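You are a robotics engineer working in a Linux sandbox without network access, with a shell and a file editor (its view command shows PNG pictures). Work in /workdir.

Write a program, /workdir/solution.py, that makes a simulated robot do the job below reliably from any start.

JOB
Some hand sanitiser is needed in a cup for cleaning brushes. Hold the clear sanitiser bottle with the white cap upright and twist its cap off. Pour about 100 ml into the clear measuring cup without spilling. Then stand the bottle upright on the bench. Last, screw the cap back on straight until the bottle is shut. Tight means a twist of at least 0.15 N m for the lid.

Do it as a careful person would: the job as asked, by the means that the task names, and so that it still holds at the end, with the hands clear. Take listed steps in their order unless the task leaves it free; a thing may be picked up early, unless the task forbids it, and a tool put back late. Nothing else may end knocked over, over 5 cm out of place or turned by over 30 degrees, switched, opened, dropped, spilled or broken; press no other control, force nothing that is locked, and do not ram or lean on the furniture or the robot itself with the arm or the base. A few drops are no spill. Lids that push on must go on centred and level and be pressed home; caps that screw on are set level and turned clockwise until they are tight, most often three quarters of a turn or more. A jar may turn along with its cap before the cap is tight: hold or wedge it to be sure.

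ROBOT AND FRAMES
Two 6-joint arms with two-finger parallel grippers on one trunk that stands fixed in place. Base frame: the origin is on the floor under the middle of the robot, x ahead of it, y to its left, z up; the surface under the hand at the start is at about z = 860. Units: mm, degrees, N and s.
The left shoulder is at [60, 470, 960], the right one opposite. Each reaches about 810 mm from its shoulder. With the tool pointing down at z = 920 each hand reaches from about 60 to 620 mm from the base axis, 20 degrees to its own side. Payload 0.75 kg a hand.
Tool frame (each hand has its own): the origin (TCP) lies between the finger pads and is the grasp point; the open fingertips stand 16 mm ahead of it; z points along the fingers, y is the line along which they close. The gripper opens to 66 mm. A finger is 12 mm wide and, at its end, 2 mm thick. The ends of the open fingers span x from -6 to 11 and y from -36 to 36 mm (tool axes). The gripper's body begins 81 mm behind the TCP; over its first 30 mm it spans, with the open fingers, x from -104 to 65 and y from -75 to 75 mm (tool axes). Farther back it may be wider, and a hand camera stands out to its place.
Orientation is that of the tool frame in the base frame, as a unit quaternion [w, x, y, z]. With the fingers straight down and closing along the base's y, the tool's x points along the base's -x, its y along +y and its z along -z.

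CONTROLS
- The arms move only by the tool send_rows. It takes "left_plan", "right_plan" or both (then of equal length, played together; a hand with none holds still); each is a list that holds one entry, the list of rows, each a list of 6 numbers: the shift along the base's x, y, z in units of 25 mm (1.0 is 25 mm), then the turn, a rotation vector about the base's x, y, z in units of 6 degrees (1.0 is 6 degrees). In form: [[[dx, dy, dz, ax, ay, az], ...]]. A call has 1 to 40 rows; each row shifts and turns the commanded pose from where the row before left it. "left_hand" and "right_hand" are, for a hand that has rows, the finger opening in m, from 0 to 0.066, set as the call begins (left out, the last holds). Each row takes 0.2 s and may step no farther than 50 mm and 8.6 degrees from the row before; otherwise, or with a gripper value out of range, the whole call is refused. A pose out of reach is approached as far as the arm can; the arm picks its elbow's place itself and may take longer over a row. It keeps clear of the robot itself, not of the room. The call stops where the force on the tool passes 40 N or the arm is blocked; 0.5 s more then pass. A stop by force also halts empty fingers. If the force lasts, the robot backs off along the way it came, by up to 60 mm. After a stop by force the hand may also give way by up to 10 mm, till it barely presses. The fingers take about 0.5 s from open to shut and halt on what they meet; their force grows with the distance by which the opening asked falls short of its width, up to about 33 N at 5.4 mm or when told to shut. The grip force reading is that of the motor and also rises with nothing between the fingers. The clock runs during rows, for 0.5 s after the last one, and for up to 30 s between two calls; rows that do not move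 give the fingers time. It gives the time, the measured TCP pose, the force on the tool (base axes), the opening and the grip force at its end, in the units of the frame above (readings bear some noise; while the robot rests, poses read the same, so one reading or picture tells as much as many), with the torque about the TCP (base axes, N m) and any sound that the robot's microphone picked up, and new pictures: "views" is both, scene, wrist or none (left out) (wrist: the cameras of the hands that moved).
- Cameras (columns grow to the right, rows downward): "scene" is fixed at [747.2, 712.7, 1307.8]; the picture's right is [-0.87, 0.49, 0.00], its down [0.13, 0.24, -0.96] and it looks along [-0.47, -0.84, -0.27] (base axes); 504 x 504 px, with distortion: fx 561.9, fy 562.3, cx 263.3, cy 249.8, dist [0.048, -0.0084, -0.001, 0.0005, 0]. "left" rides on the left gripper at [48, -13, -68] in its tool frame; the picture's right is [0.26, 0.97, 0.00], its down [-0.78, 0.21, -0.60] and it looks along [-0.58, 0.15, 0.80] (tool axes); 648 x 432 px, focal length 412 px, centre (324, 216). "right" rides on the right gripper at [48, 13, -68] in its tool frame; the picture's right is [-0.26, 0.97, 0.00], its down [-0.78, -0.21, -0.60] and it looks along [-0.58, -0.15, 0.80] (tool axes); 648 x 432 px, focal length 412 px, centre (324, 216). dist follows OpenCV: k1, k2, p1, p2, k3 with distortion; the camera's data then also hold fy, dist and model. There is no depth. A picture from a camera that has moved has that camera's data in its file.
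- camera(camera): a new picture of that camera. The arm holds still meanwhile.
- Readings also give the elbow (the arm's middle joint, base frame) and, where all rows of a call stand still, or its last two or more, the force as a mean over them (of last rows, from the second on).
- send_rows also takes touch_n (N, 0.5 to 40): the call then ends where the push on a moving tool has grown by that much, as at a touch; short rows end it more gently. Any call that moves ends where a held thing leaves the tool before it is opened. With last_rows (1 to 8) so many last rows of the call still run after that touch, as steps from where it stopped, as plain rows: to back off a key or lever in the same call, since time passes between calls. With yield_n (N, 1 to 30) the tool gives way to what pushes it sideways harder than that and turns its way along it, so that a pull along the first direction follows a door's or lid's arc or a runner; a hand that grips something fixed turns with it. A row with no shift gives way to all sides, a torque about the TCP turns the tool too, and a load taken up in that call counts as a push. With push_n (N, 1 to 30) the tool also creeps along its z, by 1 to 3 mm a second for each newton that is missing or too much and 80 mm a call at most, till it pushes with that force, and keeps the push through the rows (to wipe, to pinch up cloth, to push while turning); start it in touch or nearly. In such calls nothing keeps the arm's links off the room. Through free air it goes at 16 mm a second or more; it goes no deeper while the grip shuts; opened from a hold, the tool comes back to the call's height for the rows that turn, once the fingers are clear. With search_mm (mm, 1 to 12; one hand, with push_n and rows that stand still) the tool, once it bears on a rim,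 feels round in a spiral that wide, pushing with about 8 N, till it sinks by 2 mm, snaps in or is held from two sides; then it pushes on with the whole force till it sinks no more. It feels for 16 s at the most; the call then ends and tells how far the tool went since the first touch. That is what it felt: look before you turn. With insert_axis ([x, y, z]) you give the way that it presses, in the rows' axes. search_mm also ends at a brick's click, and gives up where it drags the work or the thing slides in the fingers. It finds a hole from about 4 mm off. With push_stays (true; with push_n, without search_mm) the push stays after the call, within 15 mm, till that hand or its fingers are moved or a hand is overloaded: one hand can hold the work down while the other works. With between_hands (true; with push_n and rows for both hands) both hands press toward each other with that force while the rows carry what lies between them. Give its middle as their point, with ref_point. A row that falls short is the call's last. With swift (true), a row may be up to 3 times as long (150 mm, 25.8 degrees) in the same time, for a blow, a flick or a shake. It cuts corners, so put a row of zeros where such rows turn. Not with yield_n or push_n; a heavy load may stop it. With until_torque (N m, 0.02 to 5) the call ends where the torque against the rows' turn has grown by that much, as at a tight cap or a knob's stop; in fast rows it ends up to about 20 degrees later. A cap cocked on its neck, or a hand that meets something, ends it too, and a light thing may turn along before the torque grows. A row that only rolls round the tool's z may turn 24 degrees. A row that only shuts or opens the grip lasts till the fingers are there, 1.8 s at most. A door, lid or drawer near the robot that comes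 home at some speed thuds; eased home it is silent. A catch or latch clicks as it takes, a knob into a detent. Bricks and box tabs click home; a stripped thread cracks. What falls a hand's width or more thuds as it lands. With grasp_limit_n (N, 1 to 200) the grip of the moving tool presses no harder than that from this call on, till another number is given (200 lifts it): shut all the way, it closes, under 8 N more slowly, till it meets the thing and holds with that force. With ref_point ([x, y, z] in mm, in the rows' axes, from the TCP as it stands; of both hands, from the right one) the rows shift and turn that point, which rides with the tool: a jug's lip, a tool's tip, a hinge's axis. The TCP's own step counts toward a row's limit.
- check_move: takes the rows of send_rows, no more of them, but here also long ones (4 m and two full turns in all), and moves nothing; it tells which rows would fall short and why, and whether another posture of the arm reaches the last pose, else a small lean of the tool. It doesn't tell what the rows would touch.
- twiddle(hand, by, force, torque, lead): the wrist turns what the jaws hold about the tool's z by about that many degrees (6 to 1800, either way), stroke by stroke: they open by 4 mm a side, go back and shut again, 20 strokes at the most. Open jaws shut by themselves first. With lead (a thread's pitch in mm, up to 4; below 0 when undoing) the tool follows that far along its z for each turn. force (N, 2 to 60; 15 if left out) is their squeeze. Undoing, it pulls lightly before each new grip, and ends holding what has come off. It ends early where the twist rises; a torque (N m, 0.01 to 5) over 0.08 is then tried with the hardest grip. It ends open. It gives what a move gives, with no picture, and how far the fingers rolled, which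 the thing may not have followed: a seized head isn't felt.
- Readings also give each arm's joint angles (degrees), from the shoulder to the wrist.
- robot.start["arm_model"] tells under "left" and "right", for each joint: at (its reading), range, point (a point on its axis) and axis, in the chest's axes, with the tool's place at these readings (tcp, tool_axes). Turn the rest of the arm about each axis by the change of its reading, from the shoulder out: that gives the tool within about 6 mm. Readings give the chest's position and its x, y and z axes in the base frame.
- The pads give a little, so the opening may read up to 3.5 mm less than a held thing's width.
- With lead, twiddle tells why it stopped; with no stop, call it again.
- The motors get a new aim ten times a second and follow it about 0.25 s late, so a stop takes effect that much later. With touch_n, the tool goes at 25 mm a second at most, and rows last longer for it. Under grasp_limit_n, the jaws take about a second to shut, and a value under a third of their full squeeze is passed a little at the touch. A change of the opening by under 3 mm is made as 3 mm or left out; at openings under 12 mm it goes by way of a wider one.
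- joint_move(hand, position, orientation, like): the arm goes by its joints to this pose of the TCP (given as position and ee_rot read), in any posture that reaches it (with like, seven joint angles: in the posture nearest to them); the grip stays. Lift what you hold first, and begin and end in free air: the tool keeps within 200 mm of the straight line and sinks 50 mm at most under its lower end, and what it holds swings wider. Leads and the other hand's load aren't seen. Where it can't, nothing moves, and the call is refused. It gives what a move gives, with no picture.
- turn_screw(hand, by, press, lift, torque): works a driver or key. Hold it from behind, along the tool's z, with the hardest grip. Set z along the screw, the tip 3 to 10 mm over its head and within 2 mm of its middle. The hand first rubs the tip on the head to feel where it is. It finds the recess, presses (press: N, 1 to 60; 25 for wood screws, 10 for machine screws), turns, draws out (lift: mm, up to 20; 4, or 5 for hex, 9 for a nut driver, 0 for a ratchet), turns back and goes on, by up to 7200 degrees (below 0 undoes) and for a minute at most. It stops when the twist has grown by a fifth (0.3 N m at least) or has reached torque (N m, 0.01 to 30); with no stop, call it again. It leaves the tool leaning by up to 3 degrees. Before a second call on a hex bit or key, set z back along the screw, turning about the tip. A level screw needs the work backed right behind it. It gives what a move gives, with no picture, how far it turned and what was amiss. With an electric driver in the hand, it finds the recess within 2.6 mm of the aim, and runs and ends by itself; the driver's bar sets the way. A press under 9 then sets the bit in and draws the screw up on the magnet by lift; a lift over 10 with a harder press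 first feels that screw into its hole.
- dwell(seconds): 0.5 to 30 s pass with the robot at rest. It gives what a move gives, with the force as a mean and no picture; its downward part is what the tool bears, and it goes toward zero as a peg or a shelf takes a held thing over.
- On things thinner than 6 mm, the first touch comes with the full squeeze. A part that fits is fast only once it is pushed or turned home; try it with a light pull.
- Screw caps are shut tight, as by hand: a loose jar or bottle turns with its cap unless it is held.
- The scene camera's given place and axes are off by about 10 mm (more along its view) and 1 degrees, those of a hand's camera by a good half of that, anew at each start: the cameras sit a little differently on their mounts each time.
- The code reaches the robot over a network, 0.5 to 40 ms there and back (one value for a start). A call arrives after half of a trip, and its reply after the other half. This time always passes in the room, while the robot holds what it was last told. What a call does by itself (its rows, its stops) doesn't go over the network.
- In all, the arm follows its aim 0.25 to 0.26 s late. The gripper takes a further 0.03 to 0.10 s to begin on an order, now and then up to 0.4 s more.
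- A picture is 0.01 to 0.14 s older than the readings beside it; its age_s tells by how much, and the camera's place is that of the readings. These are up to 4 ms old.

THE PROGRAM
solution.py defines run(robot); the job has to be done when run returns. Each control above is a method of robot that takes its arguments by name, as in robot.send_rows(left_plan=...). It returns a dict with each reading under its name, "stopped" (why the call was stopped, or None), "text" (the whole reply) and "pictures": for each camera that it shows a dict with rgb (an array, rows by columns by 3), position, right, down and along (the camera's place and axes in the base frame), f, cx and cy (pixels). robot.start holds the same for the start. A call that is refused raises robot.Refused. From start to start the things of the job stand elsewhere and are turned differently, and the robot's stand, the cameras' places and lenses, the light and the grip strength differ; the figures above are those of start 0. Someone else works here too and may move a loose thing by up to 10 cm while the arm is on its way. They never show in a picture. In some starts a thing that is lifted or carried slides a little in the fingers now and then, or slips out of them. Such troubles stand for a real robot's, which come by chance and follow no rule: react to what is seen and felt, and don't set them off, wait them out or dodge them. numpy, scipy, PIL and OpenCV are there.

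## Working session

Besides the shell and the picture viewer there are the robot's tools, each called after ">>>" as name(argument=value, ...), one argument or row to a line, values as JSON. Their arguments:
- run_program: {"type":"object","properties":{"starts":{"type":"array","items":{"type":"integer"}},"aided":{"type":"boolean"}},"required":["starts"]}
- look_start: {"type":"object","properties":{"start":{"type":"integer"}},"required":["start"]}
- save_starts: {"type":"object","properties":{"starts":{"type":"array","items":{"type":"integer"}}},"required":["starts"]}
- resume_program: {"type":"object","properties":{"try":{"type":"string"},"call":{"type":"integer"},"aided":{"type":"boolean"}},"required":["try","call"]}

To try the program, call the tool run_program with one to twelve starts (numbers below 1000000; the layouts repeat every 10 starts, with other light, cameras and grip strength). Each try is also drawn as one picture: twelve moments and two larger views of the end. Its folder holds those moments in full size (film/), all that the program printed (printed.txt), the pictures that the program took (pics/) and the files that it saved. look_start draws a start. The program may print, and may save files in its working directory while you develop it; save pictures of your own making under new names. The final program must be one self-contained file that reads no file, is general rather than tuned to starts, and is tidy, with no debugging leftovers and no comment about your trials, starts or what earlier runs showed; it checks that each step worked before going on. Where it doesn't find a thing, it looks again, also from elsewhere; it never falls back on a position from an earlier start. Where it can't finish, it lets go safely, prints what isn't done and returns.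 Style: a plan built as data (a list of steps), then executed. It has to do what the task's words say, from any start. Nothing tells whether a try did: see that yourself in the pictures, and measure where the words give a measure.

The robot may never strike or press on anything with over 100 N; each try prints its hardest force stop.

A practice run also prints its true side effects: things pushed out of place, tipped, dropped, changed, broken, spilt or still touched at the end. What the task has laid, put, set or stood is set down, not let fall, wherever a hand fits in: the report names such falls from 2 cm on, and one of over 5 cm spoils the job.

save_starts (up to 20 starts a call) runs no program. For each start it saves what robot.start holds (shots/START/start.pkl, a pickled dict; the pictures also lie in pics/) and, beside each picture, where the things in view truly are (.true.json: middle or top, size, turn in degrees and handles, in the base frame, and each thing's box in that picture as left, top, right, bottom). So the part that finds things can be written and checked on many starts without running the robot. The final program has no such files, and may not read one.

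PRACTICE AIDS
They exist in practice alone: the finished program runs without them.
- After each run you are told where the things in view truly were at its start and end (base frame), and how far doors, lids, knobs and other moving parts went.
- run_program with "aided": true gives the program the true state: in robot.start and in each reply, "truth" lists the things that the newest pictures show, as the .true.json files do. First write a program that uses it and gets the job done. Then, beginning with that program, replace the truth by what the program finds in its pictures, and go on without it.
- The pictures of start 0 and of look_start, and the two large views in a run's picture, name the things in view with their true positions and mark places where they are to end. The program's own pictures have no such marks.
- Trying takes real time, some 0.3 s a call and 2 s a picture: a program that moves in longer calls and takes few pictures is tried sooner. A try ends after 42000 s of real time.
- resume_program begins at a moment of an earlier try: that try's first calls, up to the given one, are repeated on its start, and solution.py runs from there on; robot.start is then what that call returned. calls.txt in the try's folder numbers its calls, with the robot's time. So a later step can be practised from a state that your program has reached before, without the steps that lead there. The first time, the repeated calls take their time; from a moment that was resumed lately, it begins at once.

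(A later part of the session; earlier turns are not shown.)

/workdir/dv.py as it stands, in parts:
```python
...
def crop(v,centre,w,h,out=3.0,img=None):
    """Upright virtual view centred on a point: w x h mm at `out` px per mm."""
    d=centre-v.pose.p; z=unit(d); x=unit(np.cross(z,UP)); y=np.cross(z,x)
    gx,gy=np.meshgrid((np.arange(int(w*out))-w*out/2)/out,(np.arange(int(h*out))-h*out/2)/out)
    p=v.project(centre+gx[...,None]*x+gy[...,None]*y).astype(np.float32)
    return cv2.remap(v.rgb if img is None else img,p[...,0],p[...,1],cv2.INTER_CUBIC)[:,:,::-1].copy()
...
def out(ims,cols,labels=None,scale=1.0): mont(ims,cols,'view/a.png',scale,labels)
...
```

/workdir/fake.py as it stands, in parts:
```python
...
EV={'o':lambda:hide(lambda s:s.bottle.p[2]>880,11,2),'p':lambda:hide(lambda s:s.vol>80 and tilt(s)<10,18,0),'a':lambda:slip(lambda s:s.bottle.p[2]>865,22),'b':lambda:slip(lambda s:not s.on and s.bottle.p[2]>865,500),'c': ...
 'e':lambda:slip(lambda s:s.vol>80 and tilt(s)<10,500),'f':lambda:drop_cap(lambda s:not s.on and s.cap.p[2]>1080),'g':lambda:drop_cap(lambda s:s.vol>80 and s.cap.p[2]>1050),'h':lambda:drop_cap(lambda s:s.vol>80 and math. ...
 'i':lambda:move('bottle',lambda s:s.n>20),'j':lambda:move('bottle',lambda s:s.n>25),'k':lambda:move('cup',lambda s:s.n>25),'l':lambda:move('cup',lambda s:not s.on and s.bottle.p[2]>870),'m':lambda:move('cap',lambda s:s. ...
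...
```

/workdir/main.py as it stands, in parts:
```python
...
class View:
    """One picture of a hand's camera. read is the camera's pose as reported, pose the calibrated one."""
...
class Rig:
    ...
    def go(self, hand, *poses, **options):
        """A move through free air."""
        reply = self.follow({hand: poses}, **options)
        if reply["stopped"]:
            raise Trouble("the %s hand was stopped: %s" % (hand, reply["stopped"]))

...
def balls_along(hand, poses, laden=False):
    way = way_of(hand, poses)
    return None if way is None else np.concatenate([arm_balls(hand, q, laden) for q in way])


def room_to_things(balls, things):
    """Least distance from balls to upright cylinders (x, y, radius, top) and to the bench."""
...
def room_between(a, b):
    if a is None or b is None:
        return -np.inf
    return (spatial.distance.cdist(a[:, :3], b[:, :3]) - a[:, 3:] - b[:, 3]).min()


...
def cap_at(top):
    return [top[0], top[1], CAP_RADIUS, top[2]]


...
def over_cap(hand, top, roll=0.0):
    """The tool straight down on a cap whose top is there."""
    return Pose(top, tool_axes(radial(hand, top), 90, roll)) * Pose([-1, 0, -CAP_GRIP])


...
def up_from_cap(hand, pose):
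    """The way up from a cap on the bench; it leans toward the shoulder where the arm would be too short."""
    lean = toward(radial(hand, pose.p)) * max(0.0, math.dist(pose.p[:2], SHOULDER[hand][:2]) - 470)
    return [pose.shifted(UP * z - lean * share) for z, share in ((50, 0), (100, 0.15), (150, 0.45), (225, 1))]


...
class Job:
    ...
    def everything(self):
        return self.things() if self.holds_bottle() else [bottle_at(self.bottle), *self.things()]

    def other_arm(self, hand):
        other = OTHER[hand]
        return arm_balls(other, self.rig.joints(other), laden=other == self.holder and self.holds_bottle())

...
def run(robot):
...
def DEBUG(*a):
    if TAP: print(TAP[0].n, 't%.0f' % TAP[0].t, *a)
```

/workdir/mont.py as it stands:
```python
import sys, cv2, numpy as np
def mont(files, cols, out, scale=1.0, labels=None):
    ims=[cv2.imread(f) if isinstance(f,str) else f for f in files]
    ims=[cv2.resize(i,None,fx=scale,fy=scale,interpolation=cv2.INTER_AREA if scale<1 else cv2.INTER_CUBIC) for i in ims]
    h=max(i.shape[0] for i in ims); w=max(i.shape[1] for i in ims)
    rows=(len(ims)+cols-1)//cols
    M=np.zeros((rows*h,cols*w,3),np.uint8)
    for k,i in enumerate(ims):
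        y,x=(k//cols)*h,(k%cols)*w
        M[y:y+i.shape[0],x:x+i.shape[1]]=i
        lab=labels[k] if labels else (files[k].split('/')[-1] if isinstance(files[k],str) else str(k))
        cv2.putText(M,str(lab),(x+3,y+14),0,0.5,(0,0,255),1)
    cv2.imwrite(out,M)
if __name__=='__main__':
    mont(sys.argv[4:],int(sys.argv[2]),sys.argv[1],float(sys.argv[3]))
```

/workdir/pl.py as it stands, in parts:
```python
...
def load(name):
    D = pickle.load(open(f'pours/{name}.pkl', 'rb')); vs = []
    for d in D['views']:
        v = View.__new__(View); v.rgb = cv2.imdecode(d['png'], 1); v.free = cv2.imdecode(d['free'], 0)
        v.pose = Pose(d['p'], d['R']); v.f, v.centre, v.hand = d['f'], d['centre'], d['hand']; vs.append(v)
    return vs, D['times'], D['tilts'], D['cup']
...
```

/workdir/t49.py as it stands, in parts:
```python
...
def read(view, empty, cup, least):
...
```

```bash
cd /workdir && cat > t56.py <<'EOF'
import fake,main,sys
from main import *
np.set_printoptions(precision=0,suppress=True,linewidth=200)
old=main.pick_cap_up
def spy(job):
    try: old(job)
    except NoWay:
        print('cap',job.cap,'bottle',job.spot,'cup',job.cup,job.helper)
        print(np.array([t for t in job.things() if math.dist(t[:2],job.cap[:2])<200]))
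        things=[t for t in job.everything() if t!=cap_at(job.cap)]
        for roll in np.linspace(-160,160,9):
            pose=over_cap(job.helper,job.cap,roll); b=balls_along(job.helper,[pose,*up_from_cap(job.helper,pose)])
            print(roll,'%.0f %.0f'%(room_to_things(b,things),room_between(b,job.other_arm(job.helper))))
        raise SystemExit
main.pick_cap_up=spy
fake.go(int(sys.argv[1][0]),[fake.EV[sys.argv[1][1]]()])
EOF
python3 t56.py 5m & python3 t56.py 3m > /tmp/3m.txt; wait; cat /tmp/3m.txt
```

```text
cap [360. 280. 876.] bottle [300.  70. 860.] cup [395. 160. 860.] left
[[ 395.  160.   40.  955.]
 [ 360.  280.   14.  876.]
 [ 400.  360.   42. 1000.]
 [ 450.  340.   34. 1000.]
 [ 390.  420.   22. 1000.]
 [ 470.  380.   22. 1000.]]
-160.0 -33 102
-120.0 -33 117
-80.0 -33 111
-40.0 -33 104
0.0 -25 104
40.0 -33 72
80.0 -27 85
120.0 -33 76
160.0 -32 112
cap [390. 400. 876.] bottle [360. 130. 860.] cup [305. 259. 860.] left
[[ 305.  259.   40.  955.]
 [ 390.  400.   14.  876.]
 [ 490.  390.   48. 1000.]
 [ 420.  560.   42. 1000.]
 [ 480.  450.   32. 1000.]
 [ 400.  510.   22. 1000.]]
-160.0 -23 157
-120.0 -33 164
-80.0 -33 170
-40.0 -33 156
0.0 -33 165
40.0 -33 128
80.0 -24 136
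120.0 -33 125
160.0 -20 153
```

```bash
cd /workdir && cp final.py solution.py && cp final.py bak/final_018.py && rm -rf bak/src_018 && cp -r src bak/src_018 && python3 -c "import ast;ast.parse(open('solution.py').read())" && grep -c "DEBUG\|#D" solution.py; python3 -m pyflakes solution.py 2>&1 | head
```

```text
0
python3.13: No module named pyflakes
```

>>> run_program(
  starts=[50,51,52,53,54],
  aided=false,
)

```text
start 50: the program ran to its end; ended at 242 s after 213 calls; force stops 0; side effects: none; picture: runs/018_start50/film.png
truly, at the start (base frame, mm): sanitiser bottle middle [448.0, -17.0, 949.0], turned -29.0 degrees; mixing cup middle [377.0, 217.0, 908.0], turned 45.0 degrees; pouring bench top [650.0, 100.0, 860.0], turned -90.0 degrees; lid middle [448.0, -17.0, 1033.0], turned -29.0 degrees
truly, at the end (base frame, mm): sanitiser bottle middle [302.0, 75.0, 949.0], turned -13.0 degrees; mixing cup middle [377.0, 217.0, 908.0], turned 45.0 degrees; pouring bench top [650.0, 100.0, 860.0], turned -90.0 degrees; lid middle [302.0, 75.0, 1034.0], turned 36.0 degrees
truly, parts that move: turntable dial turns from 0 (shut) to 120 (open) degrees: 0 at the start, 0 to 0 on the way, 0 at the end; pouring turntable plate turns from 0 (shut) to 360 (open) degrees: -0 at the start, -0 to -0 on the way, -0 at the end; pouring bench b one drawer slides from 0 (shut) to 400 (open) mm: 0 at the start, 0 to 0 on the way, 0 at the end
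The cup reads 93 ml of the 100 wanted.
All steps are done.

start 51: the program ran to its end; ended at 241 s after 219 calls; force stops 0; side effects: none; picture: runs/018_start51/film.png
truly, at the start (base frame, mm): sanitiser bottle middle [553.0, -86.0, 949.0], turned 78.0 degrees; mixing cup middle [563.0, 51.0, 908.0], turned 9.0 degrees; pouring bench top [700.0, 150.0, 860.0], turned -90.0 degrees; lid middle [553.0, -86.0, 1033.0], turned 78.0 degrees; sponge middle [580.0, -610.0, 876.0]
truly, at the end (base frame, mm): sanitiser bottle middle [329.0, 106.0, 949.0], turned 102.0 degrees; mixing cup middle [563.0, 51.0, 908.0], turned 9.0 degrees; pouring bench top [700.0, 150.0, 860.0], turned -90.0 degrees; lid middle [329.0, 106.0, 1033.0], turned 153.0 degrees; mixing cup middle [550.0, 540.0, 908.0], turned 90.0 degrees
truly, parts that move: turntable dial turns from 0 (shut) to 120 (open) degrees: 0 at the start, 0 to 0 on the way, 0 at the end; pouring turntable plate turns from 0 (shut) to 360 (open) degrees: -0 at the start, -0 to -0 on the way, -0 at the end; pouring bench b one drawer slides from 0 (shut) to 400 (open) mm: 0 at the start, 0 to 0 on the way, 0 at the end; pink paint pump slides from 0 (shut) to 22 (open) mm: -0 at the start, -0 to -0 on the way, -0 at the end; pouring bench b two drawer slides from 0 (shut) to 400 (open) mm: 0 at the start, 0 to 0 on the way, 0 at the end
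The cup reads 105 ml of the 100 wanted.
All steps are done.

start 52: the program ran to its end; ended at 251 s after 227 calls; force stops 0; side effects: none; picture: runs/018_start52/film.png
truly, at the start (base frame, mm): sanitiser bottle middle [489.0, -224.0, 949.0], turned -110.0 degrees; mixing cup middle [459.0, 133.0, 908.0], turned -71.0 degrees; pouring bench top [700.0, 200.0, 860.0], turned -90.0 degrees; lid middle [489.0, -224.0, 1033.0], turned -110.0 degrees
truly, at the end (base frame, mm): sanitiser bottle middle [334.0, 102.0, 949.0], turned -78.0 degrees; mixing cup middle [459.0, 133.0, 908.0], turned -71.0 degrees; pouring bench top [700.0, 200.0, 860.0], turned -90.0 degrees; lid middle [334.0, 102.0, 1034.0], turned -28.0 degrees
truly, parts that move: turntable dial turns from 0 (shut) to 120 (open) degrees: 0 at the start, 0 to 0 on the way, 0 at the end; pouring turntable plate turns from 0 (shut) to 360 (open) degrees: -0 at the start, -0 to -0 on the way, -0 at the end; pouring bench b one drawer slides from 0 (shut) to 400 (open) mm: 0 at the start, 0 to 0 on the way, 0 at the end; pouring bench b two drawer slides from 0 (shut) to 400 (open) mm: 0 at the start, 0 to 0 on the way, 0 at the end
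Trying to screw the cap on: the cap does not sink onto the neck.
The cup reads 105 ml of the 100 wanted.
All steps are done.

start 53: the program ran to its end; ended at 239 s after 215 calls; force stops 0; side effects: none; picture: runs/018_start53/film.png
truly, at the start (base frame, mm): sanitiser bottle middle [350.0, -19.0, 949.0], turned -78.0 degrees; mixing cup middle [310.0, 263.0, 908.0], turned 20.0 degrees; pouring bench top [700.0, 150.0, 860.0], turned -90.0 degrees; lid middle [350.0, -19.0, 1033.0], turned -78.0 degrees; cat figure middle [646.0, -469.0, 934.0], turned -104.0 degrees; sponge middle [580.0, -610.0, 876.0]; mixing cup middle [518.0, 420.0, 908.0], turned 90.0 degrees
truly, at the end (base frame, mm): sanitiser bottle middle [361.0, 130.0, 949.0], turned -79.0 degrees; mixing cup middle [310.0, 263.0, 908.0], turned 20.0 degrees; lid middle [361.0, 130.0, 1034.0], turned -5.0 degrees; mixing cup middle [518.0, 420.0, 908.0], turned 90.0 degrees; mixing cup middle [458.0, 540.0, 908.0], turned 90.0 degrees
truly, parts that move: pouring bench b one drawer slides from 0 (shut) to 400 (open) mm: 0 at the start, 0 to 0 on the way, 0 at the end; pouring bench b two drawer slides from 0 (shut) to 400 (open) mm: 0 at the start, 0 to 0 on the way, 0 at the end; pouring bench a one drawer slides from 0 (shut) to 400 (open) mm: 0 at the start, 0 to 0 on the way, 0 at the end
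The cup reads 105 ml of the 100 wanted.
All steps are done.

start 54: the program ran to its end; ended at 229 s after 208 calls; force stops 0; side effects: none; picture: runs/018_start54/film.png
truly, at the start (base frame, mm): sanitiser bottle middle [369.0, -111.0, 949.0], turned 83.0 degrees; mixing cup middle [524.0, -2.0, 908.0], turned -13.0 degrees; pouring bench top [650.0, 100.0, 860.0], turned -90.0 degrees; lid middle [369.0, -111.0, 1033.0], turned 83.0 degrees
truly, at the end (base frame, mm): sanitiser bottle middle [359.0, -113.0, 949.0], turned 82.0 degrees; mixing cup middle [524.0, -2.0, 908.0], turned -13.0 degrees; pouring bench top [650.0, 100.0, 860.0], turned -90.0 degrees; lid middle [359.0, -113.0, 1034.0], turned 132.0 degrees
truly, parts that move: turntable dial turns from 0 (shut) to 120 (open) degrees: 0 at the start, 0 to 0 on the way, 0 at the end; pouring turntable plate turns from 0 (shut) to 360 (open) degrees: -0 at the start, -0 to -0 on the way, -0 at the end; pouring bench b one drawer slides from 0 (shut) to 400 (open) mm: 0 at the start, 0 to 0 on the way, 0 at the end; pouring bench c one drawer slides from 0 (shut) to 400 (open) mm: 0 at the start, 0 to 0 on the way, 0 at the end
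The cup reads 102 ml of the 100 wanted.
All steps are done.
```

```bash
cd /workdir; ls runs/018_start53 runs/018_start53/film; tail -45 runs/018_start53/calls.txt | cut -c1-220
```

```text
runs/018_start53:
calls.txt
film
film.png
pics
printed.txt
solution.py

runs/018_start53/film:
00_0s.png
01_17s.png
02_44s.png
03_56s.png
04_72s.png
05_94s.png
06_113s.png
07_134s.png
08_157s.png
09_179s.png
10_212s.png
11_239s.png
171 174.9 s camera
172 176.5 s send_rows
173 178.2 s send_rows
174 179.4 s send_rows
175 180.1 s send_rows
176 180.1 s camera
177 181.7 s send_rows
178 181.7 s camera
179 182.7 s send_rows
180 184.0 s send_rows
181 184.0 s camera
182 185.4 s send_rows
183 186.1 s send_rows
184 186.1 s camera
185 187.5 s send_rows
186 190.5 s joint_move
187 191.7 s send_rows
188 191.7 s camera
189 195.8 s joint_move
190 197.8 s send_rows
191 197.8 s camera
192 199.8 s send_rows
193 201.2 s send_rows
194 204.3 s send_rows
195 205.0 s send_rows
196 209.3 s send_rows
197 209.3 s camera
198 211.4 s send_rows
199 212.3 s send_rows
200 213.6 s send_rows
201 214.5 s send_rows
202 215.2 s send_rows
203 222.9 s send_rows
204 224.1 s send_rows
205 225.4 s send_rows
206 227.1 s send_rows
207 227.1 s camera
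208 228.3 s send_rows
209 229.1 s send_rows
210 231.2 s joint_move
211 232.3 s send_rows
212 232.3 s camera
213 233.9 s send_rows
214 235.0 s send_rows
215 239.1 s send_rows
```

View /workdir/runs/018_start53/film.png

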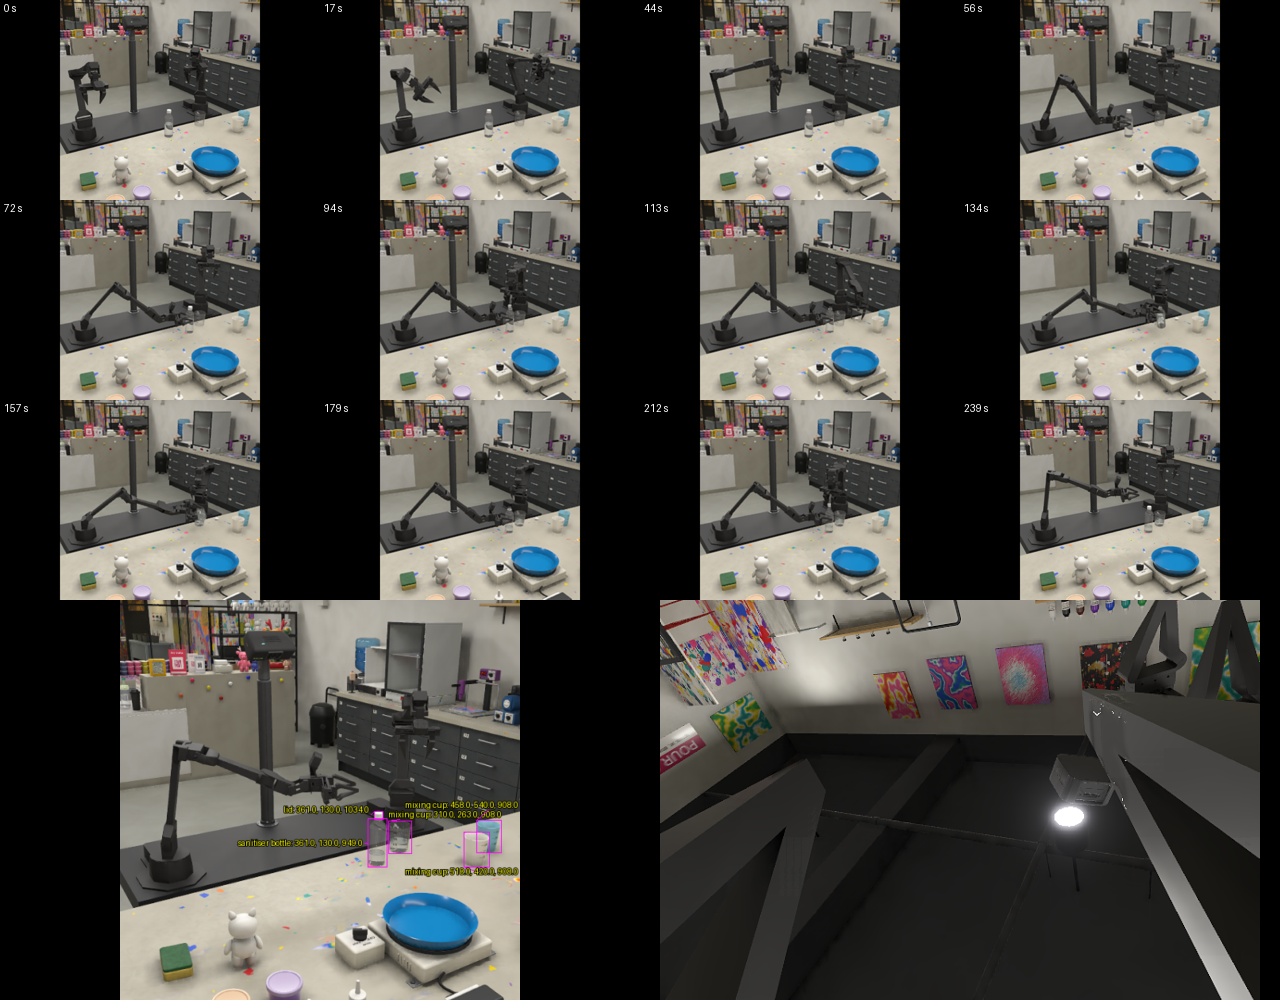

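```bash
cd /workdir && cat t42.py; cat t48.py | head -40; for s in 50 51 52 53 54; do echo $s; tail -16 runs/018_start$s/calls.txt | awk '{printf "%s:%.1f(%s) ", $1, $2-p, substr($4,1,3); p=$2}'; echo; done; ls runs/018_start53/pics | grep png | tr '\n' ' '
```

```text
import sys, glob, json, cv2, numpy as np
d, hand, a, b = sys.argv[1], sys.argv[2], int(sys.argv[3]), int(sys.argv[4])
x0, y0, w, h = [int(v) for v in sys.argv[5:9]]
sc = float(sys.argv[9]) if len(sys.argv) > 9 else 1
ims = []
for f in sorted(glob.glob(d + '/pics/*_%s.png' % hand)):
    n = int(f.split('/')[-1][:3])
    if a <= n <= b:
        im = cv2.imread(f)[y0:y0 + h, x0:x0 + w]
        im = cv2.resize(im, None, fx=sc, fy=sc, interpolation=cv2.INTER_CUBIC)
        cv2.putText(im, str(n), (3, 14), 0, 0.5, (0, 0, 255), 1)
        ims.append(im)
cols = max(1, int(1600 // (w * sc)))
while len(ims) % cols: ims.append(np.zeros_like(ims[0]))
cv2.imwrite('view/a.png', np.vstack([np.hstack(ims[i:i + cols]) for i in range(0, len(ims), cols)]))
from dv import *
import json,sys
cases=[('014_start41',(553,-86),(329,100)),('014_start42',(489,-224),(337,104)),('014_start45',(362,-104),(301,69)),('014_start46',(446,4),(296,-70))]
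ims=[];lab=[]
for name,a,b in cases:
    p=json.load(open(f'runs/{name}/pics/000_scene.json')); rgb0=cv2.imread(f'runs/{name}/pics/000_scene.png')[:,:,::-1]
    last=cv2.imread(sorted(glob.glob(f'runs/{name}/film/*.png'))[-1])[:,120:520,::-1]
    last=cv2.resize(last,rgb0.shape[1::-1],interpolation=cv2.INTER_CUBIC)
    for rgb,xy in ((rgb0,a),(last,b)):
        p['rgb']=rgb; v=View('scene',p,None); foot=np.r_[xy,860.]
        n=unit((v.pose.p-foot)*[1,1,0]); s=np.cross(UP,n)
        X,Z=np.meshgrid(np.arange(-50,50,0.5),np.arange(220,-40,-0.25))
        P=foot+X[...,None]*s+Z[...,None]*UP; q=v.project(P).astype(np.float32)
        im=cv2.remap(v.rgb,q[...,0],q[...,1],cv2.INTER_CUBIC)[:,:,::-1].copy()
        for z in range(-20,220,10):
            y=int((220-z)*4); cv2.line(im,(0,y),(10,y),(0,0,255),1); cv2.putText(im,str(z),(12,y+4),0,0.35,(0,0,255),1)
        ims.append(im); lab.append(name[-2:])
out(ims,8,lab)
50
198:216.7(sen) 199:0.9(sen) 200:0.7(sen) 201:7.6(sen) 202:1.1(sen) 203:1.3(sen) 204:1.8(sen) 205:0.0(cam) 206:1.2(sen) 207:0.8(sen) 208:2.1(joi) 209:1.1(sen) 210:0.1(cam) 211:1.5(sen) 212:1.2(sen) 213:4.1(sen) 
51
204:215.2(sen) 205:0.9(sen) 206:0.7(sen) 207:7.6(sen) 208:1.1(sen) 209:1.3(sen) 210:1.7(sen) 211:0.0(cam) 212:1.3(sen) 213:0.8(sen) 214:2.0(joi) 215:1.2(sen) 216:0.0(cam) 217:1.6(sen) 218:1.2(sen) 219:4.1(sen) 
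52
212:225.6(sen) 213:0.9(sen) 214:0.7(sen) 215:7.6(sen) 216:1.1(sen) 217:1.4(sen) 218:1.7(sen) 219:0.0(cam) 220:1.3(sen) 221:0.8(sen) 222:2.1(joi) 223:1.1(sen) 224:0.0(cam) 225:1.7(sen) 226:1.1(sen) 227:4.1(sen) 
53
200:213.6(sen) 201:0.9(sen) 202:0.7(sen) 203:7.7(sen) 204:1.2(sen) 205:1.3(sen) 206:1.7(sen) 207:0.0(cam) 208:1.2(sen) 209:0.8(sen) 210:2.1(joi) 211:1.1(sen) 212:0.0(cam) 213:1.6(sen) 214:1.1(sen) 215:4.1(sen) 
54
193:203.1(sen) 194:0.9(sen) 195:0.7(sen) 196:7.5(sen) 197:1.1(sen) 198:1.4(sen) 199:1.7(sen) 200:0.0(cam) 201:1.2(sen) 202:1.0(sen) 203:2.2(joi) 204:1.1(sen) 205:0.0(cam) 206:1.7(sen) 207:1.1(sen) 208:4.1(sen) 
000_left.png 000_right.png 000_scene.png 003_left.png 004_right.png 006_left.png 007_right.png 010_left.png 011_right.png 014_left.png 015_right.png 017_left.png 018_right.png 021_left.png 022_right.png 031_right.png 036_right.png 038_right.png 042_right.png 043_right.png 045_right.png 047_right.png 050_right.png 052_right.png 054_right.png 060_right.png 063_right.png 066_right.png 069_right.png 074_left.png 084_left.png 094_left.png 099_left.png 101_right.png 102_left.png 104_right.png 105_left.png 107_right.png 108_left.png 111_right.png 112_left.png 114_right.png 116_right.png 121_left.png 123_left.png 125_left.png 127_left.png 129_left.png 131_left.png 133_left.png 136_left.png 138_left.png 140_left.png 142_left.png 144_left.png 146_left.png 148_left.png 150_left.png 153_left.png 155_left.png 157_left.png 159_left.png 161_left.png 163_left.png 165_left.png 167_left.png 169_left.png 172_left.png 174_left.png 176_left.png 178_left.png 180_left.png 182_left.png 184_left.png 187_right.png 189_right.png 191_right.png 193_right.png 195_right.png 201_right.png 203_right.png 206_right.png 209_right.png 214_left.png 217_left.png 224_left.png 236_left.png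 241_right.png 
```

```bash
cd /workdir && cat > t57.py <<'EOF'
"""t57.py run... : last picture of the still cup in each run, cropped upright round the true cup"""
from dv import *
import json,sys
CUPS={0:(377,217),1:(563,51),2:(459,133),3:(310,263),4:(524,-2),5:(391,157),6:(593,183),7:(443,-57),8:(481,225),9:(430,154)}
ims=[];lab=[]
for name in sys.argv[1:]:
    fs=[f for f in sorted(glob.glob(f'runs/{name}/pics/*.png')) if 'scene' not in f]
    hands=[f.split('_')[-1][:-4] for f in fs]; best_=(0,0); k=0
    while k<len(fs):
        j=k
        while j<len(fs) and hands[j]==hands[k]: j+=1
        best_=max(best_,(j-k,j-1)) if k>30 else best_; k=j
    f=fs[best_[1]]; p=json.load(open(f[:-4]+'.json')); p['rgb']=cv2.imread(f)[:,:,::-1]
    v=View(hands[best_[1]],p,None); c=np.r_[CUPS[int(name.split('start')[1])%10],905.]
    ims.append(crop(v,c,130,150,3.0)); lab.append(name[4:]+' '+f.split('/')[-1][:3]+' '+[l for l in open(f'runs/{name}/printed.txt') if 'reads' in l][0].split()[3])
out(ims,4 if len(ims)!=5 else 5,lab,1.0 if len(ims)!=5 else 0.82)
EOF
python3 t57.py 018_start5{0,1,2,3,4}
```

```text
(no output)
```

View /workdir/view/a.png

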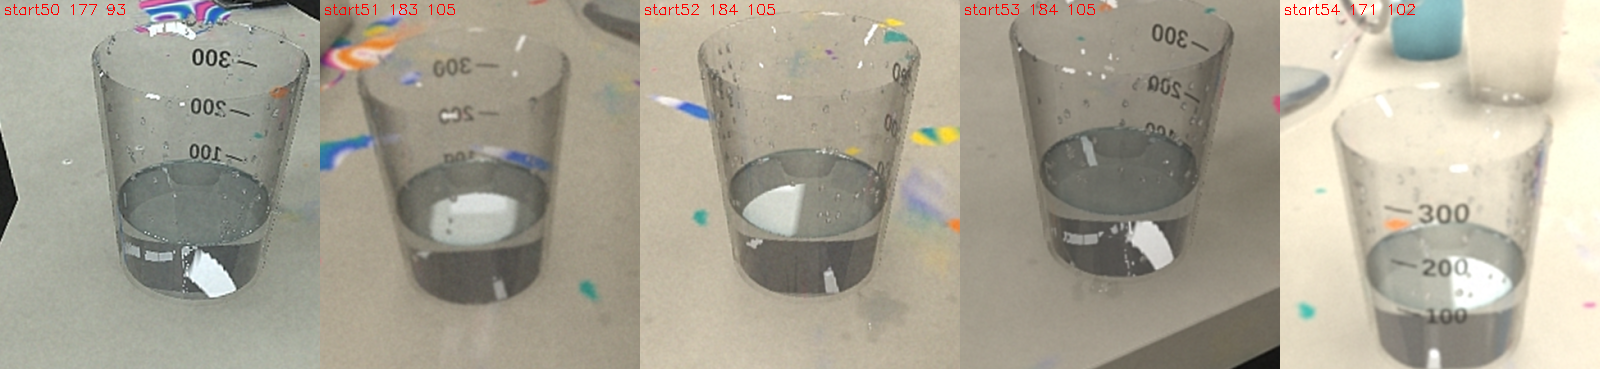

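>>> run_program(
  starts=[55,56,57,58,59],
  aided=false,
)

```text
start 55: the program ran to its end; ended at 231 s after 211 calls; force stops 0; side effects: none; picture: runs/019_start55/film.png
truly, at the start (base frame, mm): sanitiser bottle middle [362.0, -104.0, 949.0], turned 109.0 degrees; mixing cup middle [391.0, 157.0, 908.0], turned -154.0 degrees; pouring bench top [650.0, 100.0, 860.0], turned -90.0 degrees; lid middle [362.0, -104.0, 1033.0], turned 109.0 degrees; mixing cup middle [434.0, 370.0, 908.0], turned 90.0 degrees
truly, at the end (base frame, mm): sanitiser bottle middle [258.0, -45.0, 949.0], turned 97.0 degrees; mixing cup middle [391.0, 157.0, 908.0], turned -154.0 degrees; pouring bench top [650.0, 100.0, 860.0], turned -90.0 degrees; lid middle [258.0, -45.0, 1034.0], turned 148.0 degrees
truly, parts that move: turntable dial turns from 0 (shut) to 120 (open) degrees: 0 at the start, 0 to 0 on the way, 0 at the end; pouring turntable plate turns from 0 (shut) to 360 (open) degrees: -0 at the start, -0 to -0 on the way, -0 at the end; pouring bench b one drawer slides from 0 (shut) to 400 (open) mm: 0 at the start, 0 to 0 on the way, 0 at the end; pouring bench c one drawer slides from 0 (shut) to 400 (open) mm: 0 at the start, 0 to 0 on the way, 0 at the end
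The cup reads 93 ml of the 100 wanted.
All steps are done.

start 56: the program ran to its end; ended at 258 s after 235 calls; force stops 0; side effects: none; picture: runs/019_start56/film.png
truly, at the start (base frame, mm): sanitiser bottle middle [446.0, 4.0, 949.0], turned -161.0 degrees; mixing cup middle [593.0, 183.0, 908.0], turned 158.0 degrees; lid middle [446.0, 4.0, 1033.0], turned -161.0 degrees; sponge middle [530.0, -560.0, 876.0]; cat figure middle [596.0, -419.0, 934.0], turned -104.0 degrees
truly, at the end (base frame, mm): sanitiser bottle middle [302.0, -78.0, 949.0], turned -179.0 degrees; mixing cup middle [593.0, 183.0, 908.0], turned 158.0 degrees; lid middle [302.0, -78.0, 1033.0], turned -130.0 degrees; cat figure middle [596.0, -419.0, 934.0], turned -104.0 degrees
truly, parts that move: pouring bench b one drawer slides from 0 (shut) to 400 (open) mm: 0 at the start, 0 to 0 on the way, 0 at the end; pouring turntable plate turns from 0 (shut) to 360 (open) degrees: -0 at the start, -0 to -0 on the way, -0 at the end; turntable dial turns from 0 (shut) to 120 (open) degrees: 0 at the start, 0 to 0 on the way, 0 at the end; pink paint pump slides from 0 (shut) to 22 (open) mm: -0 at the start, -0 to -0 on the way, -0 at the end; pouring bench c one drawer slides from 0 (shut) to 400 (open) mm: 0 at the start, 0 to 0 on the way, 0 at the end; pouring bench c two drawer slides from 0 (shut) to 400 (open) mm: 0 at the start, 0 to 0 on the way, 0 at the end
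The cup reads 107 ml of the 100 wanted.
All steps are done.

start 57: the program ran to its end; ended at 244 s after 214 calls; force stops 0; side effects: none; picture: runs/019_start57/film.png
truly, at the start (base frame, mm): sanitiser bottle middle [552.0, -94.0, 949.0], turned -135.0 degrees; mixing cup middle [443.0, -57.0, 908.0], turned 36.0 degrees; pouring bench top [700.0, 150.0, 860.0], turned -90.0 degrees; lid middle [552.0, -94.0, 1033.0], turned -135.0 degrees; mixing cup middle [590.0, 382.0, 908.0], turned 90.0 degrees
truly, at the end (base frame, mm): sanitiser bottle middle [292.0, 72.0, 949.0], turned -148.0 degrees; mixing cup middle [443.0, -57.0, 908.0], turned 36.0 degrees; pouring bench top [700.0, 150.0, 860.0], turned -90.0 degrees; lid middle [292.0, 72.0, 1034.0], turned -99.0 degrees; mixing cup middle [590.0, 382.0, 908.0], turned 90.0 degrees
truly, parts that move: turntable dial turns from 0 (shut) to 120 (open) degrees: 0 at the start, 0 to 0 on the way, 0 at the end; pouring turntable plate turns from 0 (shut) to 360 (open) degrees: -0 at the start, -0 to -0 on the way, -0 at the end; pouring bench b one drawer slides from 0 (shut) to 400 (open) mm: 0 at the start, 0 to 0 on the way, 0 at the end; pouring bench b two drawer slides from 0 (shut) to 400 (open) mm: 0 at the start, 0 to 0 on the way, 0 at the end
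The cup reads 105 ml of the 100 wanted.
All steps are done.

start 58: the program ran to its end; ended at 261 s after 245 calls; force stops 0; side effects: none; picture: runs/019_start58/film.png
truly, at the start (base frame, mm): sanitiser bottle middle [417.0, 29.0, 949.0], turned 51.0 degrees; mixing cup middle [481.0, 225.0, 908.0], turned 2.0 degrees; pouring bench top [700.0, 150.0, 860.0], turned -90.0 degrees; lid middle [417.0, 29.0, 1033.0], turned 51.0 degrees; cat figure middle [646.0, -469.0, 934.0], turned -104.0 degrees; sponge middle [580.0, -610.0, 876.0]
truly, at the end (base frame, mm): sanitiser bottle middle [294.0, -69.0, 949.0], turned 28.0 degrees; mixing cup middle [481.0, 225.0, 908.0], turned 2.0 degrees; pouring bench top [700.0, 150.0, 860.0], turned -90.0 degrees; lid middle [294.0, -69.0, 1033.0], turned 84.0 degrees
truly, parts that move: pouring turntable plate turns from 0 (shut) to 360 (open) degrees: -0 at the start, -0 to -0 on the way, -0 at the end; turntable dial turns from 0 (shut) to 120 (open) degrees: 0 at the start, 0 to 0 on the way, 0 at the end; pouring bench b one drawer slides from 0 (shut) to 400 (open) mm: 0 at the start, 0 to 0 on the way, 0 at the end; pouring bench c one drawer slides from 0 (shut) to 400 (open) mm: 0 at the start, 0 to 0 on the way, 0 at the end
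Trying to screw the cap on: the cap does not sink onto the neck.
Trying to screw the cap on: the cap does not sink onto the neck.
The cup reads 111 ml of the 100 wanted.
All steps are done.

start 59: the program ran to its end; ended at 246 s after 226 calls; force stops 0; side effects: none; picture: runs/019_start59/film.png
truly, at the start (base frame, mm): sanitiser bottle middle [388.0, -99.0, 949.0], turned -83.0 degrees; mixing cup middle [430.0, 154.0, 908.0], turned 111.0 degrees; pouring bench top [650.0, 100.0, 860.0], turned -90.0 degrees; lid middle [388.0, -99.0, 1033.0], turned -83.0 degrees; mixing cup middle [490.0, 370.0, 908.0], turned 90.0 degrees
truly, at the end (base frame, mm): sanitiser bottle middle [266.0, -48.0, 949.0], turned -93.0 degrees; mixing cup middle [430.0, 154.0, 908.0], turned 111.0 degrees; pouring bench top [650.0, 100.0, 860.0], turned -90.0 degrees; lid middle [266.0, -48.0, 1034.0], turned -49.0 degrees
truly, parts that move: turntable dial turns from 0 (shut) to 120 (open) degrees: 0 at the start, 0 to 0 on the way, 0 at the end; pouring turntable plate turns from 0 (shut) to 360 (open) degrees: -0 at the start, -0 to -0 on the way, -0 at the end; pouring bench b one drawer slides from 0 (shut) to 400 (open) mm: 0 at the start, 0 to 0 on the way, 0 at the end; pouring bench c one drawer slides from 0 (shut) to 400 (open) mm: 0 at the start, 0 to 0 on the way, 0 at the end
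Trying to screw the cap on: the cap does not sink onto the neck.
The cup reads 107 ml of the 100 wanted.
All steps are done.
```

```bash
cd /workdir; python3 t57.py 019_start5{5,6,7,8,9}
```

```text
(no output)
```

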